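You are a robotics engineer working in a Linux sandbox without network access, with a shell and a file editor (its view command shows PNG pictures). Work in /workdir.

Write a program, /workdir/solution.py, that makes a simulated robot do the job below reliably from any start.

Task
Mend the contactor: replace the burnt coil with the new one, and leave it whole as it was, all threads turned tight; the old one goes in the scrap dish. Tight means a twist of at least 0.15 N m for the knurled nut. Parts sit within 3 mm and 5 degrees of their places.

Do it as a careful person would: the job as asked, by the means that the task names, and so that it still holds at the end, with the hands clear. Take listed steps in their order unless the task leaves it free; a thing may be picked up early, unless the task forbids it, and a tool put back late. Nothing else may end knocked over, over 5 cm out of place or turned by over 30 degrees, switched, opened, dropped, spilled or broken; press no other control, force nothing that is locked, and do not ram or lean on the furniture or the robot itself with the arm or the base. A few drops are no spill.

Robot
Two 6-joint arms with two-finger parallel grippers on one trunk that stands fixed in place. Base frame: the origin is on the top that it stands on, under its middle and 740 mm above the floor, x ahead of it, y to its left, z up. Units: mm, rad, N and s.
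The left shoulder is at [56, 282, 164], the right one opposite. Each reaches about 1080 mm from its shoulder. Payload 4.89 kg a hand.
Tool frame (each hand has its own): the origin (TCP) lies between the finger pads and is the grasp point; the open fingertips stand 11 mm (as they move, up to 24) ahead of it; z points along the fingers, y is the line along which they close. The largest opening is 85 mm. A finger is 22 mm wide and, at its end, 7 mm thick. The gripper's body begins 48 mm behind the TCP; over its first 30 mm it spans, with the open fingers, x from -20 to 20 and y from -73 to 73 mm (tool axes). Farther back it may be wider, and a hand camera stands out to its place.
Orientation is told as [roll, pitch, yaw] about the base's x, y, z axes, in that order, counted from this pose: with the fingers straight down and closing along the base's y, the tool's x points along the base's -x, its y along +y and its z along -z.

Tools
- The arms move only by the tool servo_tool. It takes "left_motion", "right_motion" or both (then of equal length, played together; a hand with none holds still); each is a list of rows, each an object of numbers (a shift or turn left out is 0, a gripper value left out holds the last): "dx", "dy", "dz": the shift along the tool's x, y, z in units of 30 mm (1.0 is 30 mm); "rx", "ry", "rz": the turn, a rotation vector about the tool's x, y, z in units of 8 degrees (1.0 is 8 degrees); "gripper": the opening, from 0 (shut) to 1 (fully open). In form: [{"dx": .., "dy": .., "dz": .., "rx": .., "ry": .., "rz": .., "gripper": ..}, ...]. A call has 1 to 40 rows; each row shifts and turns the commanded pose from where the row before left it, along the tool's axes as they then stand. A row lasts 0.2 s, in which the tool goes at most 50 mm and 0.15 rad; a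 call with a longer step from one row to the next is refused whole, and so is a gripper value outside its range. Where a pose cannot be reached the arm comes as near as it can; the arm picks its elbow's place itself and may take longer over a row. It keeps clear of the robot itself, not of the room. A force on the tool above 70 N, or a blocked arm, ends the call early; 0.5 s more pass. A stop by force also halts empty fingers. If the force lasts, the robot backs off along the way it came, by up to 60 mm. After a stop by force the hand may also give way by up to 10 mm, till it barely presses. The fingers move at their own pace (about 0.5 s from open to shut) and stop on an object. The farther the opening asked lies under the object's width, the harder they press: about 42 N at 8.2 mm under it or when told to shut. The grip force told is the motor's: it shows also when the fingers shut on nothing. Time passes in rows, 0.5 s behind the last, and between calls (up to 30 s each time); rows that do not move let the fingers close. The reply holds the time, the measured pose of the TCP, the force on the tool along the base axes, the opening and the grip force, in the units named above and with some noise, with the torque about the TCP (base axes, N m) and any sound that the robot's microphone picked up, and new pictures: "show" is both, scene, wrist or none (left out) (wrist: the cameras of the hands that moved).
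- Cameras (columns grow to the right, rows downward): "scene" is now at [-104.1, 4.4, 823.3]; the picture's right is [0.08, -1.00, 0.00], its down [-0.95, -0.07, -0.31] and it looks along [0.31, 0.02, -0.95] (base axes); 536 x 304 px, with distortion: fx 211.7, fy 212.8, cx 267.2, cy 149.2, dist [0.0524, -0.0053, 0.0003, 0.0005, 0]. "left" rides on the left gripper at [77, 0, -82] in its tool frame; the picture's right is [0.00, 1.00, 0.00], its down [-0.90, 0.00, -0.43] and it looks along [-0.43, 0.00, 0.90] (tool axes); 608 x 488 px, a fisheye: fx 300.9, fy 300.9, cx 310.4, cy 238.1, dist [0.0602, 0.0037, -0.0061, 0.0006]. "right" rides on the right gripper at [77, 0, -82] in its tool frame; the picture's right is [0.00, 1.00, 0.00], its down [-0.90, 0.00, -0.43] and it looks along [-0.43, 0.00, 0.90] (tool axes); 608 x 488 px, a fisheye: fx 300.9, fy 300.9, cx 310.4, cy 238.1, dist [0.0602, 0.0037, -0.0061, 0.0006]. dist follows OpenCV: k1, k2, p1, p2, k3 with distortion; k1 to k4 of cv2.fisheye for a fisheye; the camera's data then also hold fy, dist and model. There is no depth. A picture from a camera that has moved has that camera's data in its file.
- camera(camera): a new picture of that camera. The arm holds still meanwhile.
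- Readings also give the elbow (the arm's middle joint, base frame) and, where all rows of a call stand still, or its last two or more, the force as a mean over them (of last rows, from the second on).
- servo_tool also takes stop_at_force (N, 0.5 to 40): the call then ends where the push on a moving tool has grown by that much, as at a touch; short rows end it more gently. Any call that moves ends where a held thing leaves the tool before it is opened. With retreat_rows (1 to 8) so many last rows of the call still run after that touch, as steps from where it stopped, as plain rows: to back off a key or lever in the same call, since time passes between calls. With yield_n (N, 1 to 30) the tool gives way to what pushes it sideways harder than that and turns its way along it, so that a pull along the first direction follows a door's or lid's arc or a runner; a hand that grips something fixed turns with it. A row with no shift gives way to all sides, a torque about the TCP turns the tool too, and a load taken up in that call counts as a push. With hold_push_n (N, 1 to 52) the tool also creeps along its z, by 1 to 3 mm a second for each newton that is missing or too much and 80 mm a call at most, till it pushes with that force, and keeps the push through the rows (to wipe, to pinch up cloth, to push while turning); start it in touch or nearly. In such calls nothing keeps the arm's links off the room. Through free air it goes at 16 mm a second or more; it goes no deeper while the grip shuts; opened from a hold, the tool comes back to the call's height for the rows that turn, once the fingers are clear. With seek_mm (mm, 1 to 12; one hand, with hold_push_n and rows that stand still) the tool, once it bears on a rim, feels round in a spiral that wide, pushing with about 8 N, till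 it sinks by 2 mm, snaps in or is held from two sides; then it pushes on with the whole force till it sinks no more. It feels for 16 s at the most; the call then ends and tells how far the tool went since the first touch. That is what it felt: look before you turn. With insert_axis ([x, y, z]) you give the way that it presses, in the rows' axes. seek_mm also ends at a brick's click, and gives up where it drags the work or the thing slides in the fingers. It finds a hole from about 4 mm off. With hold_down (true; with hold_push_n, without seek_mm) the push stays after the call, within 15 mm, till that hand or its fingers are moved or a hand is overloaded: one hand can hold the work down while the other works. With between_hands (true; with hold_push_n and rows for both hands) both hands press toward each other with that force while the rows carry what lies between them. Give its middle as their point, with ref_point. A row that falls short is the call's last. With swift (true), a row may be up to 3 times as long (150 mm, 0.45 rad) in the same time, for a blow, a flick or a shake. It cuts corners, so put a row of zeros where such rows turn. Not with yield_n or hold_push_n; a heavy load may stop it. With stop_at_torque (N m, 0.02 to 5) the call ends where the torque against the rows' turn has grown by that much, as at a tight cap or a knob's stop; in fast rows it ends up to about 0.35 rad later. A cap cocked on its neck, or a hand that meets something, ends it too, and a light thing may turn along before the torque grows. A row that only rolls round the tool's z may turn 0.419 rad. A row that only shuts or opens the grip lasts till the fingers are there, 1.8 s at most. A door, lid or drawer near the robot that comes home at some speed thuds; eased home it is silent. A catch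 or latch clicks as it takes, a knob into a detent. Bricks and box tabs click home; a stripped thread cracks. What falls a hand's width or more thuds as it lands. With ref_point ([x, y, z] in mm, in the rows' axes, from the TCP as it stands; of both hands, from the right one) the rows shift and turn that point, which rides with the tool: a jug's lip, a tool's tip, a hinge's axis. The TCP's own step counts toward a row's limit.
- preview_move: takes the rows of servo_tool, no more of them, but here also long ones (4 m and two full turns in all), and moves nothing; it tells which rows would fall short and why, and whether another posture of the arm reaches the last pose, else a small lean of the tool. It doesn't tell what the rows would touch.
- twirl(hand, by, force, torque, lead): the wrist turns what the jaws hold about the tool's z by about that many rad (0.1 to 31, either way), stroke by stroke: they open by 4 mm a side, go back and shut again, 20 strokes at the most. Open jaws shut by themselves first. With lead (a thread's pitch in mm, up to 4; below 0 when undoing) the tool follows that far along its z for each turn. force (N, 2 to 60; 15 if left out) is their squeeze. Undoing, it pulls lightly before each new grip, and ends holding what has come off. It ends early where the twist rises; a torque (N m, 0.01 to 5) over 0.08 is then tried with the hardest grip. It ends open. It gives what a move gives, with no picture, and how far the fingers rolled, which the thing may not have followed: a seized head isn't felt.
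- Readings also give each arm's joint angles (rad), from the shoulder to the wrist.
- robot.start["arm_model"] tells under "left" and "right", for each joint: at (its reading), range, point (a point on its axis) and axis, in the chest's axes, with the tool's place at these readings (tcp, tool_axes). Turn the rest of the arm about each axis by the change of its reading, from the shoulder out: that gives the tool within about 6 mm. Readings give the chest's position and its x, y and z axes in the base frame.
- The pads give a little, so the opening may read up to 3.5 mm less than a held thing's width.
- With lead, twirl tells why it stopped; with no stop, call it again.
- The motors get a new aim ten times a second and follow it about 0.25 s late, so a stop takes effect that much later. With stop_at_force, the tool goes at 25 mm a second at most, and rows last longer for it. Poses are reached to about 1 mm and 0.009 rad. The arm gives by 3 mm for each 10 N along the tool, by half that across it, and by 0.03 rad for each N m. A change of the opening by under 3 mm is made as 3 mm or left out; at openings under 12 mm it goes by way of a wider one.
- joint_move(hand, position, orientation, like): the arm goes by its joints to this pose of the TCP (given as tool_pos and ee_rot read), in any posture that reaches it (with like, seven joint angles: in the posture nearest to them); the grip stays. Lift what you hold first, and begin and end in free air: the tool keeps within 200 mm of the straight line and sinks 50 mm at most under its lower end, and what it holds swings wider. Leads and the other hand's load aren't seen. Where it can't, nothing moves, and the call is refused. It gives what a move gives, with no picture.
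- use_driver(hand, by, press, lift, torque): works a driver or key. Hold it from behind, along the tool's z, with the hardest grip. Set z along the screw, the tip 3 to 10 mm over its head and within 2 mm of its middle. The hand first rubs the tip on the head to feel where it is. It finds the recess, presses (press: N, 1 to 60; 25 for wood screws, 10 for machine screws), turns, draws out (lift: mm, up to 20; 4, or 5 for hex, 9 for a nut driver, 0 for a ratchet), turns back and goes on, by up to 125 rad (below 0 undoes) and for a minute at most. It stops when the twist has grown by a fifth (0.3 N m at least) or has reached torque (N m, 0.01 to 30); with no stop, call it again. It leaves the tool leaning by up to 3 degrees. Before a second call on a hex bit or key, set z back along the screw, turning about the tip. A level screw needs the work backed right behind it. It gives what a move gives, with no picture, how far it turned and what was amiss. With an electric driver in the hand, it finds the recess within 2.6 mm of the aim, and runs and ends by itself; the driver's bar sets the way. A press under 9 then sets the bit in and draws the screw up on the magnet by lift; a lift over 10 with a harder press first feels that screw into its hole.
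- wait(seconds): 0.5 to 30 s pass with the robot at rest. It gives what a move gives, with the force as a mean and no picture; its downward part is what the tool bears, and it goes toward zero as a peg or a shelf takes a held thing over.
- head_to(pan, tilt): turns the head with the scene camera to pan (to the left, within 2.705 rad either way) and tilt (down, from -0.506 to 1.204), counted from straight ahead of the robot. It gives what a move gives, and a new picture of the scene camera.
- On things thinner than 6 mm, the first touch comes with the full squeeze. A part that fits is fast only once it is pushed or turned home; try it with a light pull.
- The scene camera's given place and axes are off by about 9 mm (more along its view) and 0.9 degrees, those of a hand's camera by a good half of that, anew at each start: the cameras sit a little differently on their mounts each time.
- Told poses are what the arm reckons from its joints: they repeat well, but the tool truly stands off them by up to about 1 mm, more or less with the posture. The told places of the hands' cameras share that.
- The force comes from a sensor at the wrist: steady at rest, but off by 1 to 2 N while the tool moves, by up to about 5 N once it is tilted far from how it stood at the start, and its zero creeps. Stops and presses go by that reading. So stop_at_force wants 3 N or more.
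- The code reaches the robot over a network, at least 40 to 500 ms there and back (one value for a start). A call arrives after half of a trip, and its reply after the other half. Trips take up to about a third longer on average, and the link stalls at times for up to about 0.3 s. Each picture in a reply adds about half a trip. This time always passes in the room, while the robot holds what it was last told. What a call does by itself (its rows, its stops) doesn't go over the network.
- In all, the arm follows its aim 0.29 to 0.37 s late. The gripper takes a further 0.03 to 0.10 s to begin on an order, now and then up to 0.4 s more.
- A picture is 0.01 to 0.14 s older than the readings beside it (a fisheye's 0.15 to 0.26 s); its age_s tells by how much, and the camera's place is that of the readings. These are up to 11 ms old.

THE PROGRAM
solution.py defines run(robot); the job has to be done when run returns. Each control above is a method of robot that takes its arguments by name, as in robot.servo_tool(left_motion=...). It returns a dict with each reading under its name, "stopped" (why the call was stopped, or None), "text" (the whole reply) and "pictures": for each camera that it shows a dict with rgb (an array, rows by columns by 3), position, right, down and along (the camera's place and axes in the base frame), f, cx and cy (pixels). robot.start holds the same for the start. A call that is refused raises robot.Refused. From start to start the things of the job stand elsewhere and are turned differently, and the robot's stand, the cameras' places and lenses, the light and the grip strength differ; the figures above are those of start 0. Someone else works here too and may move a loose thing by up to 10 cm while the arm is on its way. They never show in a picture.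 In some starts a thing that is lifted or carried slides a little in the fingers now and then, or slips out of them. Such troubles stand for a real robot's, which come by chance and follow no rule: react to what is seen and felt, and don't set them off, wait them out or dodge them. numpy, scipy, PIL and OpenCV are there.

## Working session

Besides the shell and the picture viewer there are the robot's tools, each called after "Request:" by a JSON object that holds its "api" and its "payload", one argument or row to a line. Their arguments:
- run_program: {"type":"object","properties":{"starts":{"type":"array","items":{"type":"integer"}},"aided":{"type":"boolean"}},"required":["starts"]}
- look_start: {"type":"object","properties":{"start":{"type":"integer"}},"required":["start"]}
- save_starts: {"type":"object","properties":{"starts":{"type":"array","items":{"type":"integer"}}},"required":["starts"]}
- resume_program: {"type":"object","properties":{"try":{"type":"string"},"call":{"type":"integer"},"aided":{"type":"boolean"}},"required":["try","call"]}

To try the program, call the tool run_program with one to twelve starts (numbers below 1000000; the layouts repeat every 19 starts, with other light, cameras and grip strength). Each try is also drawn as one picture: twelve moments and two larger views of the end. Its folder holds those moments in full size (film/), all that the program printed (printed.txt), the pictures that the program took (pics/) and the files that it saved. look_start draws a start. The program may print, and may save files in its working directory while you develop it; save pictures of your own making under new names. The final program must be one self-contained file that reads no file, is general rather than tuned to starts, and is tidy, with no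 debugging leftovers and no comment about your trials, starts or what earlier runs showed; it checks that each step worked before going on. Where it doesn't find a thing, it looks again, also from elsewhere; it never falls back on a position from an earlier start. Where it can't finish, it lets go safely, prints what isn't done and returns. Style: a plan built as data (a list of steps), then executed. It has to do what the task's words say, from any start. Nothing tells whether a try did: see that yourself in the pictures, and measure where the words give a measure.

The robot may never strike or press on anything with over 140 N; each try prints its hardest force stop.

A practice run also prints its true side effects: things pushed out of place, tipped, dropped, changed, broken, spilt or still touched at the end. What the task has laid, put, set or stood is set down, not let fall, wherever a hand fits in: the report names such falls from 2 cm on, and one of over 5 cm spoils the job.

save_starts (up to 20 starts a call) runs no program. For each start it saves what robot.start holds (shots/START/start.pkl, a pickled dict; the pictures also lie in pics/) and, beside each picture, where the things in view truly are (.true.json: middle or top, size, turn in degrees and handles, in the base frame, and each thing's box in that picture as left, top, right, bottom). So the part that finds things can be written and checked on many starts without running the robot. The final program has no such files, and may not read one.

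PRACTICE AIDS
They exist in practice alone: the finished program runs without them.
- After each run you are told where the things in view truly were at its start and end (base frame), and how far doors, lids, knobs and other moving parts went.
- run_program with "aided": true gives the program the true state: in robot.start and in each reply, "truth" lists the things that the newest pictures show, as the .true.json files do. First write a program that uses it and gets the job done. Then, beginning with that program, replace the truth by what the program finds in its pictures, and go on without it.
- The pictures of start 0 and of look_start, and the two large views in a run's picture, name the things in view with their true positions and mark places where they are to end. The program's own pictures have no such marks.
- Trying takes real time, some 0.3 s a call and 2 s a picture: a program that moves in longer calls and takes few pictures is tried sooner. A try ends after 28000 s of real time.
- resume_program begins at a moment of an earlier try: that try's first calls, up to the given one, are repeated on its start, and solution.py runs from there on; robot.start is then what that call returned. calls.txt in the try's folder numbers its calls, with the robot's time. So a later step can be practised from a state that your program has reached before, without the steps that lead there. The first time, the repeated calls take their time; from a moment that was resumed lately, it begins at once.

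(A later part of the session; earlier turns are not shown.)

```bash
cd /workdir && ls && wc -l src/* && cat build.sh && cat src/50_planner.py
```

```text
build.sh
dev
old
pics
runs
shots
solution.py
src
start0
tmp
   86 src/00_head.py
   20 src/15_colours.py
  313 src/20_models.py
  344 src/25_vision.py
  177 src/30_arm.py
  196 src/40_bench.py
  256 src/50_planner.py
  496 src/60_job.py
 1888 total
#!/bin/bash
# usage: build.sh [dev files...]
cd /workdir; cat src/00_head.py src/15_colours.py src/20_models.py src/25_vision.py src/30_arm.py src/40_bench.py src/50_planner.py src/60_job.py "$@" > solution.py; python -c "import ast;ast.parse(open('solution.py').read())"; wc -l solution.py

# ---------------------------------------------------------------- planning

def best_first(options, gap_of, least, enough):
    """Of (merit, option) pairs, the options that leave a gap, the best first; wider gaps count up to enough."""
    waiting = []
    for merit, option in sorted(options, key=lambda pair: -pair[0]):
        while waiting and waiting[-1][0] >= merit + enough:
            yield waiting.pop()[1]
        gap = gap_of(option)
        if gap >= least:
            insort(waiting, (merit + min(gap, enough), option), key=lambda pair: pair[0])
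    yield from (option for _, option in reversed(waiting))


def lowest(points, pitch):
    """The height of the lowest of these points of the tool frame, counted from the TCP."""
    return (points @ tool_axes([0, 0, 0, 0, pitch])[2]).min()


@dataclass
class Grasp:
    pose: np.ndarray
    opening: float
    width: float
    hold: np.ndarray
    swing: float = 0.0          # the change of pitch that stands the part up, or brings it nearer to that
    straight: bool = False      # whether the part can go into its seat in this grip


class Planner:
    """Finds clear ways, viewpoints, grasps and free places."""
    HOVER = 36.0
    PITCHES = (0, 0.3, -0.3, 0.55, -0.55, 0.75, -0.75, 0.95, 1.1)

    def __init__(self, hand, idle, bench):
        self.hand, self.idle, self.bench = hand, idle, bench
        self.chance = np.random.default_rng(0)
        self.failed = []

    def obstacles(self, without=None):
        return self.bench.obstacles(without or self.hand.part) + [solid.grown(15) for solid in self.idle.shoulder()]

    def load(self):
        """Points round the held part, in the tool frame."""
        part = self.hand.part
        if not part:
            return ()
        points = np.vstack([part.model.hull, part.model.skin[0][:150]])
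        return carry(self.hand.hold, points + part.doubt * unit(points - part.model.middle))

    def in_reach(self, *poses):
        """Whether the robot itself holds these poses, which lie near each other, to be in reach."""
        aim, first = self.hand.aim, poses[0]
        lead = [np.r_[aim[:2], 350, aim[3:]], np.array([300, 0, 350, np.clip(first[3], -3, 1.5), 0]), raised(first, 120)]
        return self.hand.reaches([*lead, first + [0, 0, 1, 0, 0], *poses], len(lead) + 1)

    def first_in_reach(self, options, poses_of, what):
        for _, option in zip(range(80), options):
            if self.in_reach(*poses_of(option)):
                return option
        raise Failure(f'there is no {what}')

    def detours(self, first, last):
        """Stops to try between two poses at one height, the plainest first."""
        yield []
        base = self.bench.base
        if self.hand.part:
            for side, end in product(SIGNS, (first, last)):
                yield [np.r_[carry(base.place, side * np.array([44, 72, 0]))[:2], end[2:]]]
        yield [np.r_[first[:3], last[3:]]]
        yield [np.r_[last[:3], first[3:]]]
        for count in (1, 2) * 8:
            stops = first + np.sort(self.chance.random((count, 5)), 0) * (last - first)
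            stops[:, :2] += self.chance.normal(0, 70, (count, 2))
            stops[:, 4] *= self.chance.integers(2)
            yield list(stops)

    def way_to(self, goal, width):
        """The stops of the lowest clear way that leads up, across and down to a pose."""
        hand, obstacles, load = self.hand, self.obstacles() + [TABLE], self.load()
        start, goal = hand.aim, np.asarray(goal, float)

        def gap(*stops):
            poses = np.vstack([stops[0]] + [between(a, b, 10, 0.1) for a, b in pairwise(stops)])
            return hand.clearance(poses, width, obstacles, load).min()
        ends = [min(gap(end), 4) - 1 for end in (start, goal)]
        for least, rise in product((6, 2) if hand.part else (12, 4), (0, 15, 30, 45, 60, 85, 120, 170, 240)):
            first, last = (np.r_[end[:2], max(start[2], goal[2]) + rise, end[3:]] for end in (start, goal))
            if min(gap(first), gap(last)) < least or gap(start, first) < ends[0] or gap(last, goal) < ends[1]:
                continue
            for detour in self.detours(first, last):
                way = [first, *detour, last, goal]
                way = [stop for before, stop in pairwise([start, *way]) if not np.allclose(before, stop)] or [goal]
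                if gap(first, *detour, last) >= least and hand.reaches(way):
                    return way
        raise Failure(f'there is no clear way to {np.round(goal, 1)}')

    def visible(self, pose, thing):
        """The share of a thing that the camera should see from a pose."""
        eye = carry(tool_frame(pose), CAMERA_AT)
        ways = thing.middle + 0.45 * thing.model.radius * DIRECTIONS[:60:2] - eye
        depth = cast(self.bench.scenery(thing) + CAMERA_STAND, eye, unit(ways))[0]
        return np.mean(depth > np.linalg.norm(ways, axis=1) - 8)

    def viewpoint(self, thing, others=(), distance=150.0):
        """A pose from which to look at a thing, from another side than from the other poses."""
        hand, obstacles, options = self.hand, self.obstacles() + [TABLE], []
        for yaw, pitch, more in product(np.arange(12) * PI / 6, (0, 0.35, -0.25), (0, 45, 100, 170)):
            axes = tool_axes([0, 0, 0, yaw, pitch])
            eye = thing.middle - (distance + thing.model.radius + more) * axes @ CAMERA_ALONG
            pose = hand.wound(np.r_[eye - axes @ CAMERA_AT, yaw, pitch])
            novelty = min([np.linalg.norm((tool_axes(other) - axes) @ CAMERA_ALONG) for other in others] + [0.7])
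            options.append((80 * self.visible(pose, thing) + 70 * novelty - 0.15 * more - 10 * abs(pitch)
                            - 2 * abs(pose[3] - hand.aim[3]), pose))
        return self.first_in_reach(
            best_first(options, lambda pose: hand.clearance(pose, FULL_OPEN, obstacles)[0], 13, 15),
            lambda pose: [pose], f'place from which to see the {thing.name}')

    def closing_lines(self, part):
        """Lines along which the fingers may close: (merit, line, the part's axis along it or None)."""
        axes = part.place[:3, :3]
        around = [np.array([np.cos(angle), np.sin(angle), 0]) for angle in np.arange(12) * PI / 6]
        if part.model.round and abs(axes[2, 2]) > 0.98:
            return [(0, line, 1) for line in around]
        own = [(unit(np.cross(axes[:, 2], UP)), 1)] if part.model.round else zip(axes.T, range(3))
        return [(2 * (axis == 1) - 20 * abs(line[2]), sign * line, axis) for line, axis in own for sign in SIGNS
                if abs(line[2]) < 0.72] + [(-30, line, None) for line in around]

    def swings(self, part, place, yaw, axis):
        """Changes of pitch after a grasp, as (merit, swing): they stand the part up or lay it on its side."""
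        if axis not in (0, 1):
            return [(0, 0.0)]
        up = turn(-yaw) @ place[:3, 2]
        upright = -np.arctan2(up[0], up[2])
        swings = [(50, upright * (abs(upright) > 0.03)), (0, 0.0)]
        for merit, side in ((30, 1.3), (20, PI / 2)) if part.model.round else ((30, PI / 2),):
            swings += [(merit, wrap(upright + sign * side)) for sign in SIGNS if abs(upright) > side + 0.5]
        return swings

    def grasp_options(self, part):
        """All ways to take a part, as (merit, grasp)."""
        model, options = part.model, []
        for merit, line, axis in self.closing_lines(part):
            yaw, level = np.arctan2(-line[0], line[1]), unit(line * [1, 1, 0])
            pinch = carry(part.place, part.pinch * UP if axis == 1 else model.middle)
            aligned = frame(pinch, Rotation.align_vectors([level], [line])[0].as_matrix()) @ frame(-pinch) @ part.place
            width, spread = np.ptp(carry(aligned, model.hull) @ level), (part.points - pinch) @ level
            pinch = pinch + (spread.min() + spread.max()) / 2 * level
            swings, tip = self.swings(part, aligned, yaw, axis), fingertip(width)
            for spare in (16, 9):
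                opening = min(np.ptp(spread) + spare, FULL_OPEN)
                if opening < np.ptp(spread) + 4:
                    continue
                if axis == 1 and tilt_of(part.place) < 0.06:
                    backward = not model.round and line @ part.place[:3, 1] < 0
                    pose = self.hand.wound(np.r_[part.place[:3, 3] + part.grip * UP, yaw, 0])
                    hold = np.linalg.inv(tool_frame(pose)) @ part.place
                    options.append((110 - 15 * backward + 0.2 * spare - abs(pose[3]),
                                    Grasp(pose, opening, width, hold, straight=True)))
                for pitch in self.PITCHES:
                    axes = tool_axes([0, 0, 0, yaw, pitch])
                    wound = self.hand.wound(np.r_[pinch, yaw, pitch])[3]
                    for overlap, aside in product((24, 16, 10, 6), (0, 6, -6) if pitch else (0,)):
                        pose = np.r_[pinch - axes @ [aside, 0, tip + part.face - overlap], wound, pitch]
                        hold = np.linalg.inv(frame(pose[:3], axes)) @ aligned
                        options += [(merit + gain + 0.2 * spare + 0.6 * overlap - 0.3 * abs(aside) - 0.5 * abs(wound)
                                     - 4 * (pitch ** 2 + (pitch + swing) ** 2), Grasp(pose, opening, width, hold, swing))
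                                    for gain, swing in swings if -0.83 < pitch + swing < 1.17]
        return options

    def grasp(self, part, place, stand_up=True):
        """The best way to take a part at a place; grasps that have failed before come last."""
        hand, obstacles, part = self.hand, self.obstacles(part), replace(part, place=place)
        around = obstacles + [solid for solid in part.model.at(part.place) if solid.half.min() > 0.5]

        def gap_of(grasp):
            shut, pitch = gripper_points(round(grasp.width)), grasp.pose[4]
            if grasp.pose[2] + lowest(shut, pitch) < 1.5:
                return -1
            if grasp.swing and lowest(shut, pitch + grasp.swing) < lowest(
                    carry(grasp.hold, part.model.hull), pitch + grasp.swing):
                return -1
            gap = hand.clearance(grasp.pose, grasp.opening, around)[0]
            if gap > 0:
                above = [raised(grasp.pose, by) for by in (10, 22, 35, 50, 70)]
                gap = min(gap, hand.clearance(above, grasp.opening, around).min(),
                          hand.clearance(grasp.pose, grasp.width, obstacles)[0])
            return gap

        def tries(grasp):
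            return sum(np.linalg.norm((grasp.pose - pose) * [1, 1, 1, 40, 40]) < 8 for pose in self.failed)
        options = [(merit - 35 * tries(grasp), grasp) for merit, grasp in self.grasp_options(part)
                   if stand_up or abs(grasp.swing) < 0.5]
        return self.first_in_reach(best_first(options, gap_of, 1.5, 9), lambda grasp: [grasp.pose],
                                   f'room for the fingers round the {part.name}')

    def leads_on(self, part, place):
        """Whether a part at this place could be taken in the straight grip, or else be stood up."""
        try:
            grasp = self.grasp(part, place)
        except Failure:
            return False
        return grasp.straight or grasp.swing != 0

    def free_spot(self, part, hold, pitch, near):
        """A pose of the tool that sets a part down on the mat, where it can be taken up again."""
        hand, bench, model = self.hand, self.bench, part.model
        lying = tool_frame([0, 0, 0, 0, pitch]) @ hold
        points, upright = carry(lying, model.hull), tilt_of(lying) < 0.25
        foot = np.r_[carry(lying, model.middle)[:2], points[:, 2].min()]
        radius = np.hypot(*(points - foot)[:, :2].T).max()
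        obstacles = self.obstacles(part) + [other.bulk(tool_frame(other.spot) @ other.straight_hold)
                                            for other in bench.parts.values() if other.spot is not None]
        spots = square_of_points(near, 320, 16 if upright else 32, 0)
        patch = (radius + 12) * DIRECTIONS[::3] * [1, 1, 0]
        room = gaps(obstacles, spots + 3 * UP, 150.0) - radius
        usable = (room > 16) & bench.mat.covers(spots[:, None] + patch).all(1)
        aligned = 0.0 if model.round or not upright else yaw_of(bench.base.place) - yaw_of(lying)
        merits = np.minimum(room, 55) - 0.15 * np.linalg.norm((spots - near)[:, :2], axis=1)
        options = [(merit - (12 if upright else 1) * abs(angle), np.r_[spot - turn(aligned + angle) @ foot, aligned + angle, pitch])
                   for merit, spot in zip(merits[usable], spots[usable]) for angle in np.arange(-3, 5) * PI / 4]

        def gap_of(pose):
            pose = hand.wound(pose)
            return hand.clearance([pose, raised(pose, 60)], min(2 * radius + 6, FULL_OPEN), obstacles).min()
        poses = [hand.wound(pose) for pose in islice(best_first(options, gap_of, 7, 28), 60)]
        useful = (pose for pose in poses if self.leads_on(part, model.rested(tool_frame(pose) @ hold, 0)))
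        return self.first_in_reach(chain(useful, poses), lambda pose: [pose], f'free place for the {part.name}')

    def dish_spot(self):
        """A pose of the tool that sets the held part down in the middle of the dish."""
        hand, dish, options = self.hand, self.bench.dish, []
        for yaw, pitch in product(np.arange(12) * PI / 6, [hand.aim[4], 0.3, -0.3, 0.55, -0.55]):
            place = tool_frame([0, 0, 0, yaw + hand.aim[3], pitch]) @ hand.hold
            foot = np.r_[carry(place, hand.part.model.middle)[:2], carry(place, hand.part.model.hull)[:, 2].min()]
            pose = hand.wound(np.r_[dish.place[:3, 3] + Bench.DISH_FLOOR * UP - foot, yaw + hand.aim[3], pitch])
            options.append((-abs(pose[3] - hand.aim[3]) - 80 * abs(pitch - hand.aim[4]), pose))
        obstacles = self.obstacles()
        return self.first_in_reach(
            best_first(options, lambda pose: hand.clearance([raised(pose, 12), raised(pose, 50)], hand.width + 12,
                                                            obstacles).min(), 4, 15),
            lambda pose: [pose], 'way into the dish')

    def stroke_range(self, pose):
        """The yaws between which the hand can turn freely at a nut."""
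        hand = self.hand
        poses = np.tile(pose, (60, 1))
        poses[:, 3] = hand.posture(pose)['heading'][0] + np.linspace(-WRIST_TURN, WRIST_TURN, 60)
        others = [solid for solid in self.obstacles() if np.hypot(*(solid.place[:2, 3] - pose[:2])) > 45]
        for least in (12, 22):
            runs, count = ndimage.label(hand.clearance(poses, 38, others) > least)
            free = poses[runs == 1 + np.argmax(np.bincount(runs)[1:])] if count else []
            if len(free) > 8 and self.in_reach(free[0], free[-1]):
                return free[0, 3], free[-1, 3]
        raise Failure('there is no room to turn the nut')
```

```bash
cd /workdir && cat src/40_bench.py
```

```text
# ---------------------------------------------------------------- what is known of the bench

@dataclass(eq=False)
class Thing:
    """A thing on the bench. Its doubt tells by how much its place may be wrong."""
    name: str
    model: Model
    crisp: float                # the share of its edges that a good picture shows at the least
    place: np.ndarray = None
    doubt: float = np.inf

    @property
    def middle(self):
        return carry(self.place, self.model.middle)

    @property
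    def points(self):
        return carry(self.place, self.model.hull)

    def bulk(self, place):
        model = self.model
        return Solid('any', place @ frame(model.middle), model.size / 2, round=model.round)


@dataclass(eq=False, kw_only=True)
class Part(Thing):
    seat: tuple                 # its place in the contactor
    entry: float                # the height of its foot where it begins to engage
    grip: float                 # the height of the TCP above its foot in the straight grip
    pinch: float                # the height of the middle of the faces that the pads press on
    face: float                 # how far those faces reach round their middle
    slides: tuple               # how far it may slide up and down in the fingers and still be fitted
    covers: str = None          # the loose part that it hides once it is fitted
    mishap: bool = False        # whether something went wrong when it was last held
    spot: np.ndarray = None     # the pose of the tool at the place that is kept free for it

    @property
    def straight_hold(self):
        return frame([0, 0, self.grip], TOOL_DOWN)


def make_parts():
    nut = dict(entry=100, grip=26.5, pinch=13.3, face=1, slides=(-4.5, 4))
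    coil = dict(seat=(0, 0, 16), entry=42, grip=33, pinch=14, face=12, slides=(-2, 9))
    return [Part('near nut', NUT, 0.2, seat=(*STUDS[0], 86), **nut),
            Part('far nut', NUT, 0.2, seat=(*STUDS[1], 86), **nut),
            Part('cover', COVER, 0.35, seat=(0, 0, 24), entry=100, grip=47, pinch=31, face=26, slides=(-5, 20),
                 covers='armature'),
            Part('armature', ARMATURE, 0.16, seat=(0, 0, 38), entry=46, grip=33, pinch=30, face=5, slides=(-8, 12),
                 covers='new coil'),
            Part('burnt coil', BURNT_COIL, 0.15, **coil), Part('new coil', NEW_COIL, 0.16, **coil)]


def shift_between(model, place, other):
    """How far the model's corners move from one place to the other."""
    corners = np.array([[0, 0, 0], [0, 0, model.high[2]]]) if model.round else model.hull
    return np.linalg.norm(carry(place, corners) - carry(other, corners), axis=1).max()


class Bench:
    """The things, where they are, and how pictures tell that."""
    DISH_FLOOR, THREAD = 4.0, 5.0

    def __init__(self):
        self.mat = Mat()
        self.base, self.dish = Thing('contactor', BASE, 0.3), Thing('scrap dish', DISH, 0.12)
        self.leaflet = Thing('leaflet', LEAFLET, 0.05)
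        self.parts = {part.name: part for part in make_parts()}

    def scenery(self, without=None):
        """The solids that pictures should show."""
        solids = [solid for thing in (self.base, self.dish, *self.parts.values())
                  if thing is not without and not thing.doubt for solid in thing.model.at(thing.place)]
        if self.leaflet is not without and not self.leaflet.doubt:
            solids += [replace(solid, material='any') for solid in LEAFLET.at(self.leaflet.place)[:2]]
        return solids

    def obstacles(self, without=None):
        """The solids to keep away from."""
        solids = [solid.grown(margin) for thing, margin in ((self.base, 0), (self.dish, 0), (self.leaflet, 8))
                  if not thing.doubt for solid in thing.model.at(thing.place) if solid.half.min() > 1]
        return solids + CAMERA_STAND + [part.bulk(part.place).grown(part.doubt) for part in self.parts.values()
                                        if part is not without and part.doubt < np.inf]

    def seat(self, part):
        return self.base.place @ frame(part.seat)

    def seated(self, part):
        """Whether a part sits in its seat; a nut may be anywhere on its thread."""
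        offset = np.linalg.inv(self.seat(part)) @ part.place
        if part.model.round:
            return np.hypot(*offset[:2, 3]) < 2.2 and offset[2, 3] < self.THREAD + 2.5 and tilt_of(offset) < 0.15
        turned = wrap(yaw_of(offset), 2 * PI if part.model.mark else PI)
        return np.linalg.norm(offset[:3, 3]) < 2.4 and abs(turned) < 0.07 and tilt_of(offset) < 0.07

    def on_contactor(self, part):
        return gaps(BASE.at(self.base.place)[:1], np.vstack([part.points, part.middle]) * [1, 1, 0]).min() < 1

    def in_dish(self, part):
        inside = np.abs(carry(np.linalg.inv(self.dish.place), part.points)[:, :2]) < DISH.high[:2]
        return inside.all() and part.points[:, 2].min() < self.DISH_FLOOR + 4

    def evidence(self, thing, views, model=None):
        border = None if thing is self.leaflet else self.mat.border
        return [Evidence(view, model or thing.model, self.scenery(thing), border) for view in views]

    def sight(self, thing, evidence, places, spread, axes=np.eye(3)):
        return sight([one.view for one in evidence], evidence, places, spread, self.scenery(thing),
                     None if thing is self.leaflet else self.mat.border, axes)

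    def accept(self, thing, views, sighting, expected=False):
        """Takes a sighting for true if it is clear; less will do where it only confirms what was expected."""
        ease = 0.6 if expected else 1.0
        good = (sighting.colours > 0.3 * ease and sighting.edges > thing.crisp * ease
                or sighting.colours > -0.1 and sighting.edges > max(thing.crisp * 1.8, 0.28))
        if good:
            thing.place = mark_in_front(views, thing.model, sighting.place, self.scenery(thing))
        thing.doubt = 0.0 if good else np.inf
        return good

    def locate(self, thing, views):
        """Measures a thing that should lie near its known place; tells whether it is there."""
        model, evidence, known = thing.model, self.evidence(thing, views), thing.place
        if model.round and self.seated(thing):
            seats = nudged(self.seat(thing), model, np.outer(np.arange(-1, 16, 0.5), np.eye(6)[2]), np.eye(3))
            places, spread = seats[[np.argmax(evidence[0].score(seats, 1500, 0))]], [0.35, 0.35, 2, 0, 0, 0]
        else:
            changes = [[*point, 0, 0, 0.12 * step] for point in square_of_points([0, 0], 12, 4, 0) for step in range(-2, 3)]
            places = climb(evidence, nudged(known, model, np.array(changes), np.eye(3)),
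                           np.array([2, 2, 0, 0, 0, 0.06]), count=8)
            places, spread = [known, *places[:2]], [2, 2, 0, 0, 0, 0.05]
        best = self.sight(thing, evidence, places, spread)[0]
        return self.accept(thing, views, best, shift_between(model, known, best.place) < 2.5)

    def scan(self, thing, views, middle, reach, ups=(UP,), turns=None, model=None):
        """Sightings of a thing anywhere round a point, the best first."""
        model = model or thing.model
        step = np.clip(model.radius / 4, 7, 25)
        turns = np.arange(0, 2 * PI, 2 * step / model.radius) if turns is None else turns
        places = model.laid(lying_places(model, square_of_points(middle, reach, step, 0), ups, turns), 0)
        if len(ups) > 1:
            places = np.vstack([places, lying_places(
                model, square_of_points(self.base.place[:2, 3], 70, step, np.arange(25, 130, 18)), ups, turns)])
        evidence = self.evidence(thing, views, model)
        places = climb(evidence, places, np.array([step / 2, step / 2, 0, 0, 0, step / model.radius]))
        return self.sight(thing, evidence, places[:4], [3, 3, 0, 0, 0, 0.05])

    def relocate(self, thing, views):
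        """Measures an upright thing that may have been moved; tells whether it is seen."""
        best = self.scan(thing, views, thing.middle, 120)[0]
        return self.accept(thing, views, best, np.linalg.norm((best.place - thing.place)[:2, 3]) < 4)

    def examine(self, part, views, last):
        """Makes out from several sides how a part lies, turned least from its last place; tells whether it could."""
        model, evidence, middle = part.model, self.evidence(part, views), part.middle
        turns, sightings = np.arange(12) * PI / 6, []
        floor = self.DISH_FLOOR * (gaps(DISH.at(self.dish.place), middle * [1, 1, 0]) < 1)
        for up in model.rests:
            places = model.laid(lying_places(model, square_of_points(middle, 30, 6, 0), [up], turns), floor)
            places = climb(evidence, places, np.array([3, 3, 0, 0, 0, 0.15]), count=8)
            sightings += self.sight(part, evidence, places[:2], [2, 2, 0, 0, 0, 0.05])
        if np.linalg.norm((middle - self.base.place[:3, 3])[:2]) < 90:
            seats = [self.seat(part) @ frame(rise * UP) for rise in (np.arange(0, 6, 2.5) if model.round else [0])]
            sightings += self.sight(part, evidence, seats, [0.7, 0.7, 2 * model.round, 0, 0, 0.02])
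        best = max(sightings, key=lambda sighting: sighting.score)
        free = self.sight_freely(part, evidence, middle)
        best = free if free.score > best.score + 0.12 else best
        if (best.place * last)[:3, :2].sum() < 0:
            best.place = best.place @ HALF_ROUND
        return self.accept(part, views, best)

    def sight_freely(self, part, evidence, middle):
        """The best sighting of a part that may lean or hang in any way."""
        model = part.model
        heights = np.arange(8, max(middle[2], 60) + 70, 9)
        places = lying_places(model, square_of_points(middle, 36, 9, heights), DIRECTIONS[5::22], [0, 1, 2])
        middle = carry(climb(evidence, places, np.array([4, 4, 4, 0.4, 0.4, 0.4]), count=10)[0], model.middle)
        places = lying_places(model, square_of_points(middle, 5, 5, middle[2] + np.array([-5, 0, 5])),
                              DIRECTIONS, np.arange(1 if model.round else 12) * PI / 6)
        places = climb(evidence, places, np.array([2.5, 2.5, 2.5, 0.14, 0.14, 0.14]), count=60)
        return self.sight(part, evidence, places[:10], [2, 2, 2, 0.08, 0.08, 0.08])[0]

    def measure_held(self, part, view, axes):
        """Measures a part in the fingers, along which it may have slid; tells whether it is seen there."""
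        model, evidence, known = part.model, self.evidence(part, [view]), part.place
        still = self.sight(part, evidence, [known], [0.7, 0.5, 0.5, 0.005, 0.015, 0.015], axes)[0]
        slides = nudged(known, model, np.outer(np.arange(-14, 36), np.eye(6)[2]), axes)
        slid = self.sight(part, evidence, slides[[np.argmax(evidence[0].score(slides, 1500, 0))]],
                          [0.8, 0.5, 2, 0.01, 0.04, 0.015], axes)[0]
        way = abs((slid.place - known)[:3, 3] @ axes[:, 2])
        best = slid if slid.score > still.score + (0.04 if way > 1.5 else 0.2) else still
        seen = best.colours > -0.3 and best.edges > part.crisp * (0.7 if best is still else 0.9)
        if seen:
            part.place = mark_in_front([view], model, best.place, self.scenery(part))
        return seen
```

```bash
cd /workdir && cat src/60_job.py
```

```text
# ---------------------------------------------------------------- the job

SURVEY_POSES = [(260, 150, 350, 0, 0.2), (260, -40, 350, 0, 0.2), (280, -220, 370, 0, 0.2), (330, 260, 380, 0, 0),
                (240, 40, 380, -1.6, 0), (240, 40, 380, 1.4, 0)]
CALIBRATION_POSES = [(0, -35, 150, 0, 0), (0, 35, 150, 0, 0), (0, 0, 135, 1.3, 0), (10, 0, 190, 0, 0.35),
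                     (0, 0, 135, -1.3, 0), (0, 0, 135, -2.6, 0), (0, 0, 130, 0, 0)]
BENCH_MIDDLE = np.array([250.0, 0.0])
NUDGES = [(0, 0), (0, 0), (0.9, 0), (-0.9, 0), (0, 0.9), (0, -0.9), (1.7, 0), (-1.7, 0)]
THREAD_PITCH = 0.8
TIGHTENING_TORQUE = 0.25
ATTEMPTS = 10


class Job:
    def __init__(self, robot):
        self.robot = robot
        self.hand, self.idle, self.bench = Hand(robot, 'left'), Hand(robot, 'right'), Bench()
        self.planner = Planner(self.hand, self.idle, self.bench)
        self.mount = np.zeros(6)
        self.overviews = []

    # ---- moving and looking

    def travel(self, goal, width=None):
        hand = self.hand
        hand.follow(self.planner.way_to(goal, max(hand.width, width or 0)), width=width)

    def look(self):
        hand = self.hand
        if hand.part:
            hand.part.place = hand.place @ hand.hold
        robot_solids = [solid.at(hand.place) for solid in gripper_solids(hand.width)]
        return View(self.robot.camera(camera=hand.side)['pictures'][hand.side], self.mount,
                    robot_solids + CAMERA_STAND + hand.shoulder() + self.idle.shoulder())

    def look_from(self, pose):
        self.travel(pose, FULL_OPEN)
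        view = self.look()
        self.bench.mat.add(view)
        return view

    def spot_on_mat(self, thing, **options):
        """Looks over the bench, from more and more places, till a thing that stands upright is seen."""
        for count in range(max(len(self.overviews), 2), len(SURVEY_POSES) + 1):
            self.overviews += [self.look_from(pose) for pose in SURVEY_POSES[len(self.overviews):count]]
            best = self.bench.scan(thing, self.overviews, BENCH_MIDDLE, 350, **options)[0]
            if best.colours * count > 0.4 and best.edges > 0.06:
                thing.place, thing.doubt = best.place, 0.0
                return
        self.overviews = []
        raise Failure(f'the {thing.name} is not to be seen')

    def examine(self, part, place, last):
        """Looks from three sides at the place where a part may lie; tells whether it is there."""
        part.place, part.doubt, poses, views = place, 20.0, [], []
        for _ in range(3):
            poses.append(self.planner.viewpoint(part, poses))
            views.append(self.look_from(poses[-1]))
        return self.bench.examine(part, views, last)

    def find(self, part):
        """Searches for a part whose place is not known: round where it was last, then everywhere."""
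        if not part.doubt:
            return
        bench, last = self.bench, part.model.laid(part.place, 0)
        part.place, part.doubt = last, np.inf
        for pose in [self.planner.viewpoint(part, distance=300.0), *SURVEY_POSES]:
            view = self.look_from(pose)
            below = view.eye - view.place[:3, 2] * view.eye[2] / view.place[2, 2]
            sightings = bench.scan(part, [view], below, 260, np.eye(3))
            places = [sighting.place for sighting in sightings[:1] if sighting.colours > 0.15]
            if pose is SURVEY_POSES[0]:
                places.append(bench.seat(part))
            if any(self.examine(part, place, last) for place in places):
                return
        part.place = last
        raise Failure(f'the {part.name} is not to be seen')

    # ---- handling

    def rise(self, part):
        """Goes straight up till the fingertips are clear of a part."""
        hand = self.hand
        tips = hand.aim[2] + lowest(gripper_points(round(hand.width)), hand.aim[4])
        hand.follow([raised(hand.aim, max(part.points[:, 2].max() + 20 - tips, 5))], step=20)

    def take(self, part, stand_up=True):
        """Takes a part where it is seen to lie, and returns the grasp."""
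        hand, bench, planner = self.hand, self.bench, self.planner
        for _ in range(6):
            examined = bool(part.doubt)
            self.find(part)
            grasp, planned = planner.grasp(part, part.place, stand_up), part.place
            tips = grasp.pose[2] + lowest(gripper_points(round(grasp.opening)), grasp.pose[4])
            above = raised(grasp.pose, part.points[:, 2].max() + 18 - tips)
            self.travel(above, grasp.opening)
            if planner.visible(above, part) > 0.7:
                bench.locate(part, [self.look()])
            elif not examined:
                part.doubt = np.inf
            if not part.doubt and shift_between(part.model, planned, part.place) < 3:
                break
        else:
            raise Failure(f'the {part.name} does not stay in sight')
        turned = 0 if part.model.round else yaw_of(part.place @ np.linalg.inv(planned))
        pose = grasp.pose + np.r_[(part.middle - carry(planned, part.model.middle))[:2], 0, turned, 0]
        hand.settle(raised(pose, above[2] - pose[2] - 10))
        planner.failed.append(grasp.pose)
        if hand.lower(pose[2], pose[2], step=8) > 3:
            raise Failure(f'the fingers met something at the {part.name}')
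        hand.grip(0)
        if abs(hand.width - grasp.width + 0.5) > 3.5 if grasp.straight else hand.width < 10:
            raise Failure(f'the fingers did not close on the {part.name}')
        hand.part, part.doubt = part, 0.0 if grasp.straight else 8.0
        hand.hold = np.linalg.inv(hand.place) @ part.place if grasp.straight else grasp.hold
        hand.hold[1, 3] *= not grasp.straight
        self.lift()
        planner.failed.pop()
        return grasp

    def check_hold(self):
        """Checks that the part is still in the fingers, and how; returns how far it has slid."""
        hand = self.hand
        part, before = hand.part, hand.hold
        if hand.width < 8:
            raise Failure(f'the {part.name} has slipped out')
        if part.doubt:
            return 0.0
        if not self.bench.measure_held(part, self.look(), hand.place[:3, :3]):
            part.doubt = 15.0
            return part.doubt
        hand.hold = np.linalg.inv(hand.place) @ part.place
        return shift_between(part.model, before, hand.hold)

    def height_for(self, floor, pitch):
        """The height of the TCP at which the held part stands on a floor."""
        return floor - lowest(carry(self.hand.hold, self.hand.part.model.hull), pitch)

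    def lift(self):
        """Draws the held part straight up till it is clear of what it stood on or in."""
        hand, part = self.hand, self.hand.part
        part.place = hand.place @ hand.hold
        clear = Planner.HOVER if not self.bench.on_contactor(part) else 112 if part.doubt else part.entry + 10
        for _ in range(3):
            start, height = hand.aim[2], self.height_for(clear, hand.aim[4])
            if start > height - 2:
                return
            if hand.feel_to(height, force=25, step=10):
                hand.lower(start, start)
                self.release()
                raise Failure(f'the {part.name} is caught')
            self.check_hold()

    def carry(self, goal_of, firmly=False):
        """Carries the held part to a pose that depends on how it is held, and watches it on the way."""
        hand = self.hand
        for _ in range(4):
            if firmly and not self.held_firmly():
                raise Failure(f'the {hand.part.name} has slid in the fingers')
            way = self.planner.way_to(goal_of(), hand.width)
            stops = [stop for start, end in pairwise([hand.aim, *way]) for stop in between(start, end, 160, 9)]
            for stop in stops:
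                hand.follow([stop], step=25)
                if self.check_hold() > 2:
                    break
            else:
                return
        raise Failure(f'the {hand.part.name} keeps sliding in the fingers')

    def held_firmly(self):
        """Whether the held part is known to hang straight and deep enough to be fitted."""
        hand, part = self.hand, self.hand.part
        offset = np.linalg.inv(part.straight_hold) @ hand.hold
        return (not part.doubt and part.slides[0] < -offset[2, 3] < part.slides[1] and tilt_of(offset) < 0.06
                and (part.model.round or abs(wrap(yaw_of(offset), PI)) < 0.1))

    def release(self):
        hand = self.hand
        part, hand.part = hand.part, None
        part.place = hand.place @ hand.hold
        hand.grip(hand.width + 12)
        self.rise(part)
        return part

    def hover(self, pose):
        """Carries the held part to just above the place where this pose sets it down."""
        part = self.hand.part
        self.carry(lambda: np.r_[pose[:2], self.height_for(Planner.HOVER + part.doubt, pose[4]), pose[3:]])

    def set_down(self, pose, floor=0.0):
        """Sets the held part down by touch, lets go of it and looks at how it lies."""
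        hand, part, pitch = self.hand, self.hand.part, pose[4]
        self.hover(pose)
        expected = self.height_for(floor, pitch)
        tips_down = floor + 1.5 - lowest(gripper_points(round(hand.width)), pitch)
        early = hand.lower(expected, max(expected - 5 - 3 * part.doubt, tips_down), step=3)
        if early > 6 and not part.doubt and self.check_hold() < 4:
            self.bench.mat.block(pose[:2], 50)
            raise Failure(f'something lies where the {part.name} was to go')
        self.release()
        part.place = part.model.rested(part.place, floor)
        if part.doubt or not self.bench.locate(part, [self.look()]):
            part.doubt = np.inf

    def put_aside(self, swing=0.0):
        """Sets the held part down on a free place, turned by a swing of the hand."""
        hand, part = self.hand, self.hand.part
        spot, part.spot = part.spot, None
        if spot is None or part.doubt:
            spot = self.planner.free_spot(part, hand.hold, hand.aim[4] + swing, hand.aim[:3])
        self.set_down(spot)

    def pose_for(self, place):
        """The pose of the tool that brings the held part to a place."""
        hand = self.hand
        yaw = yaw_of(place) - (0 if hand.part.model.round else yaw_of(frame([0, 0, 0], TOOL_DOWN) @ hand.hold))
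        pose = hand.wound(np.r_[place[:3, 3], yaw, 0])
        pose[:3] -= tool_axes(pose) @ hand.hold[:3, 3]
        return pose

    def insert(self, part):
        """Lowers the held part into its seat by touch; where it lands on a rim, it aims anew."""
        hand, bench = self.hand, self.bench
        seat = bench.seat(part)
        sunk = Bench.THREAD * part.model.round
        for nudge in NUDGES:
            def goal(foot):
                return self.pose_for(seat @ frame([*nudge, foot - part.seat[2]]))
            self.carry(lambda: goal(part.entry + 9), firmly=True)
            hand.settle(goal(part.entry + 3))
            expected = goal(part.seat[2] + sunk)[2]
            if hand.lower(expected, expected - 4, force=5, step=3) < 2.5:
                break
            self.check_hold()
            if not part.doubt and part.place[2, 3] < part.seat[2] + sunk + 2:
                break
            self.lift()
        else:
            raise Failure(f'the {part.name} does not go in')
        self.release()
        part.place = seat @ frame(sunk * UP)
        bench.locate(part, [self.look()])

    def straddle(self, nut, end):
        """Brings the open fingers round a nut on its stud; returns the yaws between which they can turn."""
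        hand = self.hand
        stroke = self.planner.stroke_range(np.r_[nut.place[:3, 3] + nut.grip * UP, 0, 0])
        self.travel(np.r_[nut.place[:3, 3] + (nut.grip + 28) * UP, stroke[end], 0], 38)
        if not self.bench.locate(nut, [self.look()]) or not self.bench.seated(nut):
            raise Failure(f'the {nut.name} is not on its stud')
        pose = np.r_[nut.place[:3, 3] + nut.grip * UP, stroke[end], 0]
        hand.settle(raised(pose, 16))
        if hand.lower(pose[2], pose[2], step=8) > 3:
            raise Failure(f'the fingers met something at the {nut.name}')
        return stroke

    def spin(self, rise, low, high):
        """Turns a nut by strokes so that it rises or sinks by so much; ends gripping it."""
        hand, total = self.hand, rise / THREAD_PITCH * 2 * PI
        count = int(np.ceil(abs(total) / (high - low)))
        limit = {'stop_at_torque': TIGHTENING_TORQUE} if rise < 0 else {}
        for _ in range(count):
            begin = (low + high - total / count) / 2
            rows = [{'gripper': 34 / FULL_OPEN}, *hand.rows_to(np.r_[hand.aim[:3], begin, 0]), {}, {'gripper': 0.0},
                    *hand.rows_to(raised(hand.aim, rise / count)),
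                    *hand.rows_to(np.r_[hand.aim[:3], begin + total / count, 0]), {}]
            if hand.play(rows, **limit) or hand.width < 18:
                raise Failure('the nut does not turn freely in the fingers')

    def recover(self, part):
        """Gets the hand empty and clear after something has gone wrong."""
        hand = self.hand
        hand.reset()
        if hand.part:
            hand.part.mishap = True
        if hand.part and hand.width > 8:
            self.check_hold()
            self.lift()
            self.put_aside()
            return
        if hand.part:
            hand.part.place, hand.part = hand.place @ hand.hold, None
        if 8 < hand.width and hand.reading('finger_force') > 10:
            hand.grip(hand.width + 12)
        if part:
            part.doubt = np.inf
        hand.feel_to(hand.aim[2] + 30, force=25, step=10)

    # ---- the steps

    def clear_view(self, _):
        """Raises both hands and takes the idle one out of the way."""
        idle = self.idle
        for hand in (idle, self.hand):
            hand.follow([np.r_[hand.aim[:2], 390, 0, 0]])
        idle.follow([np.r_[idle.hub[:2] + [350, -330 * idle.inward], 390, 0, 0]])
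        self.hand.follow([SURVEY_POSES[0]])
        self.hand.reset()

    def calibrate(self, _):
        """Finds the contactor, and measures it and the camera's mount together from several sides."""
        bench, base, views = self.bench, self.bench.base, []
        self.mount[:] = 0
        built_in = [part for name, part in bench.parts.items() if name != 'new coil']
        for thing in (base, *built_in):
            thing.doubt = np.inf
        self.spot_on_mat(bench.leaflet, turns=np.arange(-3, 4) * 0.12)
        self.spot_on_mat(base, model=WHOLE)
        for pose in CALIBRATION_POSES:
            try:
                views.append(self.look_from(pose + np.r_[base.place[:2, 3], 0, 0, 0]))
            except Failure:
                self.hand.reset()
        for reaches in ((24, 16, 10, 6, 3), (3, 2, 2)):
            place, found = fit_edges(views, WHOLE, base.place, [10, 10, 0, 0, 0, 0.1], [], None, reaches, self.mount)
            base.place = mark_in_front(views, WHOLE, place, [])
        if len(views) < 4 or found < base.crisp:
            raise Failure('the contactor is not seen clearly')
        for part in built_in:
            part.place, part.doubt = bench.seat(part), 0.0

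    def survey(self, _):
        """Finds the other things, and keeps places free for the parts that come off."""
        bench = self.bench
        self.spot_on_mat(bench.leaflet, turns=np.arange(-3, 4) * 0.12)
        self.spot_on_mat(bench.dish)
        self.spot_on_mat(bench.parts['new coil'])
        for part in (bench.parts[name] for name in ('cover', 'armature', 'near nut', 'far nut')):
            part.spot = None
            part.spot = self.planner.free_spot(part, part.straight_hold, 0.0, part.middle)

    def unscrew(self, nut):
        hand, bench = self.hand, self.bench
        self.find(nut)
        if bench.seated(nut):
            stroke = self.straddle(nut, 0)
            left = max(nut.seat[2] + Bench.THREAD - nut.place[2, 3], 0)
            for rise in (left + 0.3, 0.5, 0.7, 1.5):
                self.spin(rise, *stroke)
                gripping = hand.aim
                if not hand.feel_to(gripping[2] + 5, step=1.5):
                    break
                hand.follow([gripping])
            else:
                raise Failure(f'the {nut.name} does not come off')
            hand.part, hand.hold = nut, nut.straight_hold
            self.lift()
            self.put_aside()
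        self.remove(nut)

    def remove(self, part):
        for _ in range(4):
            self.find(part)
            if not self.bench.on_contactor(part):
                part.mishap = False
                return
            self.put_aside(self.take(part).swing)
        raise Failure(f'the {part.name} is still on the contactor')

    def scrap(self, part):
        bench, dish = self.bench, self.bench.dish
        if dish.doubt:
            self.overviews = []
            self.spot_on_mat(dish)
        self.find(part)
        if bench.in_dish(part) and not part.mishap:
            return
        part.mishap = False
        self.take(part, stand_up=False)
        self.hover(self.planner.dish_spot())
        if not bench.relocate(dish, [self.look()]):
            raise Failure('the dish is not where it was')
        self.set_down(self.planner.dish_spot(), Bench.DISH_FLOOR)
        self.find(part)
        if not bench.in_dish(part):
            raise Failure(f'the {part.name} is not in the dish')

    def check_scrap(self, part):
        view = self.look_from(self.planner.viewpoint(part))
        self.bench.relocate(self.bench.dish, [view])
        self.bench.locate(part, [view])
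        self.scrap(part)

    def fit(self, part):
        """Puts a part in its seat; after a mishap it first makes sure of the part beneath."""
        if part.mishap:
            self.remove(part)
            if part.covers:
                self.bench.parts[part.covers].doubt = np.inf
                self.fit(self.bench.parts[part.covers])
        for _ in range(10):
            self.find(part)
            if self.bench.seated(part):
                return
            grasp = self.take(part)
            if self.held_firmly():
                self.insert(part)
            else:
                self.put_aside(grasp.swing)
        raise Failure(f'the {part.name} is not in its seat')

    def screw_on(self, nut):
        hand, bench = self.hand, self.bench
        self.find(nut)
        loose = not bench.seated(nut)
        self.fit(nut)
        low, high = self.straddle(nut, 1)
        if loose:
            self.spin(-np.clip(nut.place[2, 3] - nut.seat[2] - 0.9, 0, Bench.THREAD - 0.9), low, high)
        hand.grip(34)
        hand.follow([np.r_[hand.aim[:3], min(high, (low + high) / 2 + 1.6), 0]])
        for _ in range(6):
            hand.reply = self.robot.twirl(hand=hand.side, by=12.0, force=15, torque=TIGHTENING_TORQUE, lead=THREAD_PITCH)
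            if hand.reply['stopped']:
                break
        tight = 'torque asked for' in (hand.reply['stopped'] or '')
        hand.reset()
        self.rise(nut)
        if not bench.locate(nut, [self.look()]) or not tight:
            raise Failure(f'the {nut.name} is not tight')
        if nut.place[2, 3] > nut.seat[2] + 1.5:
            self.unscrew(nut)
            raise Failure(f'the {nut.name} jams before it is down')

    def withdraw(self, _):
        """Takes the hand up and away from the work."""
        self.travel(raised(self.hand.aim, max(250 - self.hand.aim[2], 0)))

    # ---- running the plan

    def do(self, step):
        """Does a step; whenever it goes wrong, it gets the hand clear and begins the step anew."""
        part = self.bench.parts.get(step.part)
        for attempt in range(ATTEMPTS):
            try:
                if attempt:
                    self.recover(part)
                return step.action(self, part)
            except (Failure, self.robot.Refused) as failure:
                trouble = failure
        raise Failure(str(trouble))

    def let_go(self, _):
        """Lowers what the hand still holds till it touches, wherever that is, and opens the fingers."""
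        hand = self.hand
        if hand.part:
            hand.reset()
            hand.feel_to(self.height_for(0, hand.aim[4]))
            self.release()

    def give_up(self):
        """Sets down what the hand holds and takes the hand away."""
        for action in (self.recover, self.let_go, self.withdraw):
            try:
                action(None)
            except (Failure, self.robot.Refused):
                pass


@dataclass
class Step:
    action: callable
    part: str
    words: str


PLAN = [
    Step(Job.clear_view, None, 'raise the hands'),
    Step(Job.calibrate, None, 'find the contactor'),
    Step(Job.survey, None, 'find the dish and the new coil'),
    Step(Job.unscrew, 'near nut', 'take the near nut off'),
    Step(Job.unscrew, 'far nut', 'take the far nut off'),
    Step(Job.remove, 'cover', 'take the cover off'),
    Step(Job.remove, 'armature', 'take the armature out'),
    Step(Job.scrap, 'burnt coil', 'put the burnt coil in the dish'),
    Step(Job.fit, 'new coil', 'put the new coil in'),
    Step(Job.fit, 'armature', 'put the armature back'),
    Step(Job.fit, 'cover', 'put the cover back'),
    Step(Job.screw_on, 'near nut', 'screw the near nut tight'),
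    Step(Job.screw_on, 'far nut', 'screw the far nut tight'),
    Step(Job.check_scrap, 'burnt coil', 'check that the burnt coil lies in the dish'),
    Step(Job.withdraw, None, 'take the hand away'),
]


def run(robot):
    job = Job(robot)
    for number, step in enumerate(PLAN):
        try:
            job.do(step)
        except Failure as failure:
            job.give_up()
            print(f'Stopped: {failure}. Not done: {"; ".join(left.words for left in PLAN[number:])}.')
            return
    print('The contactor is mended.')
```

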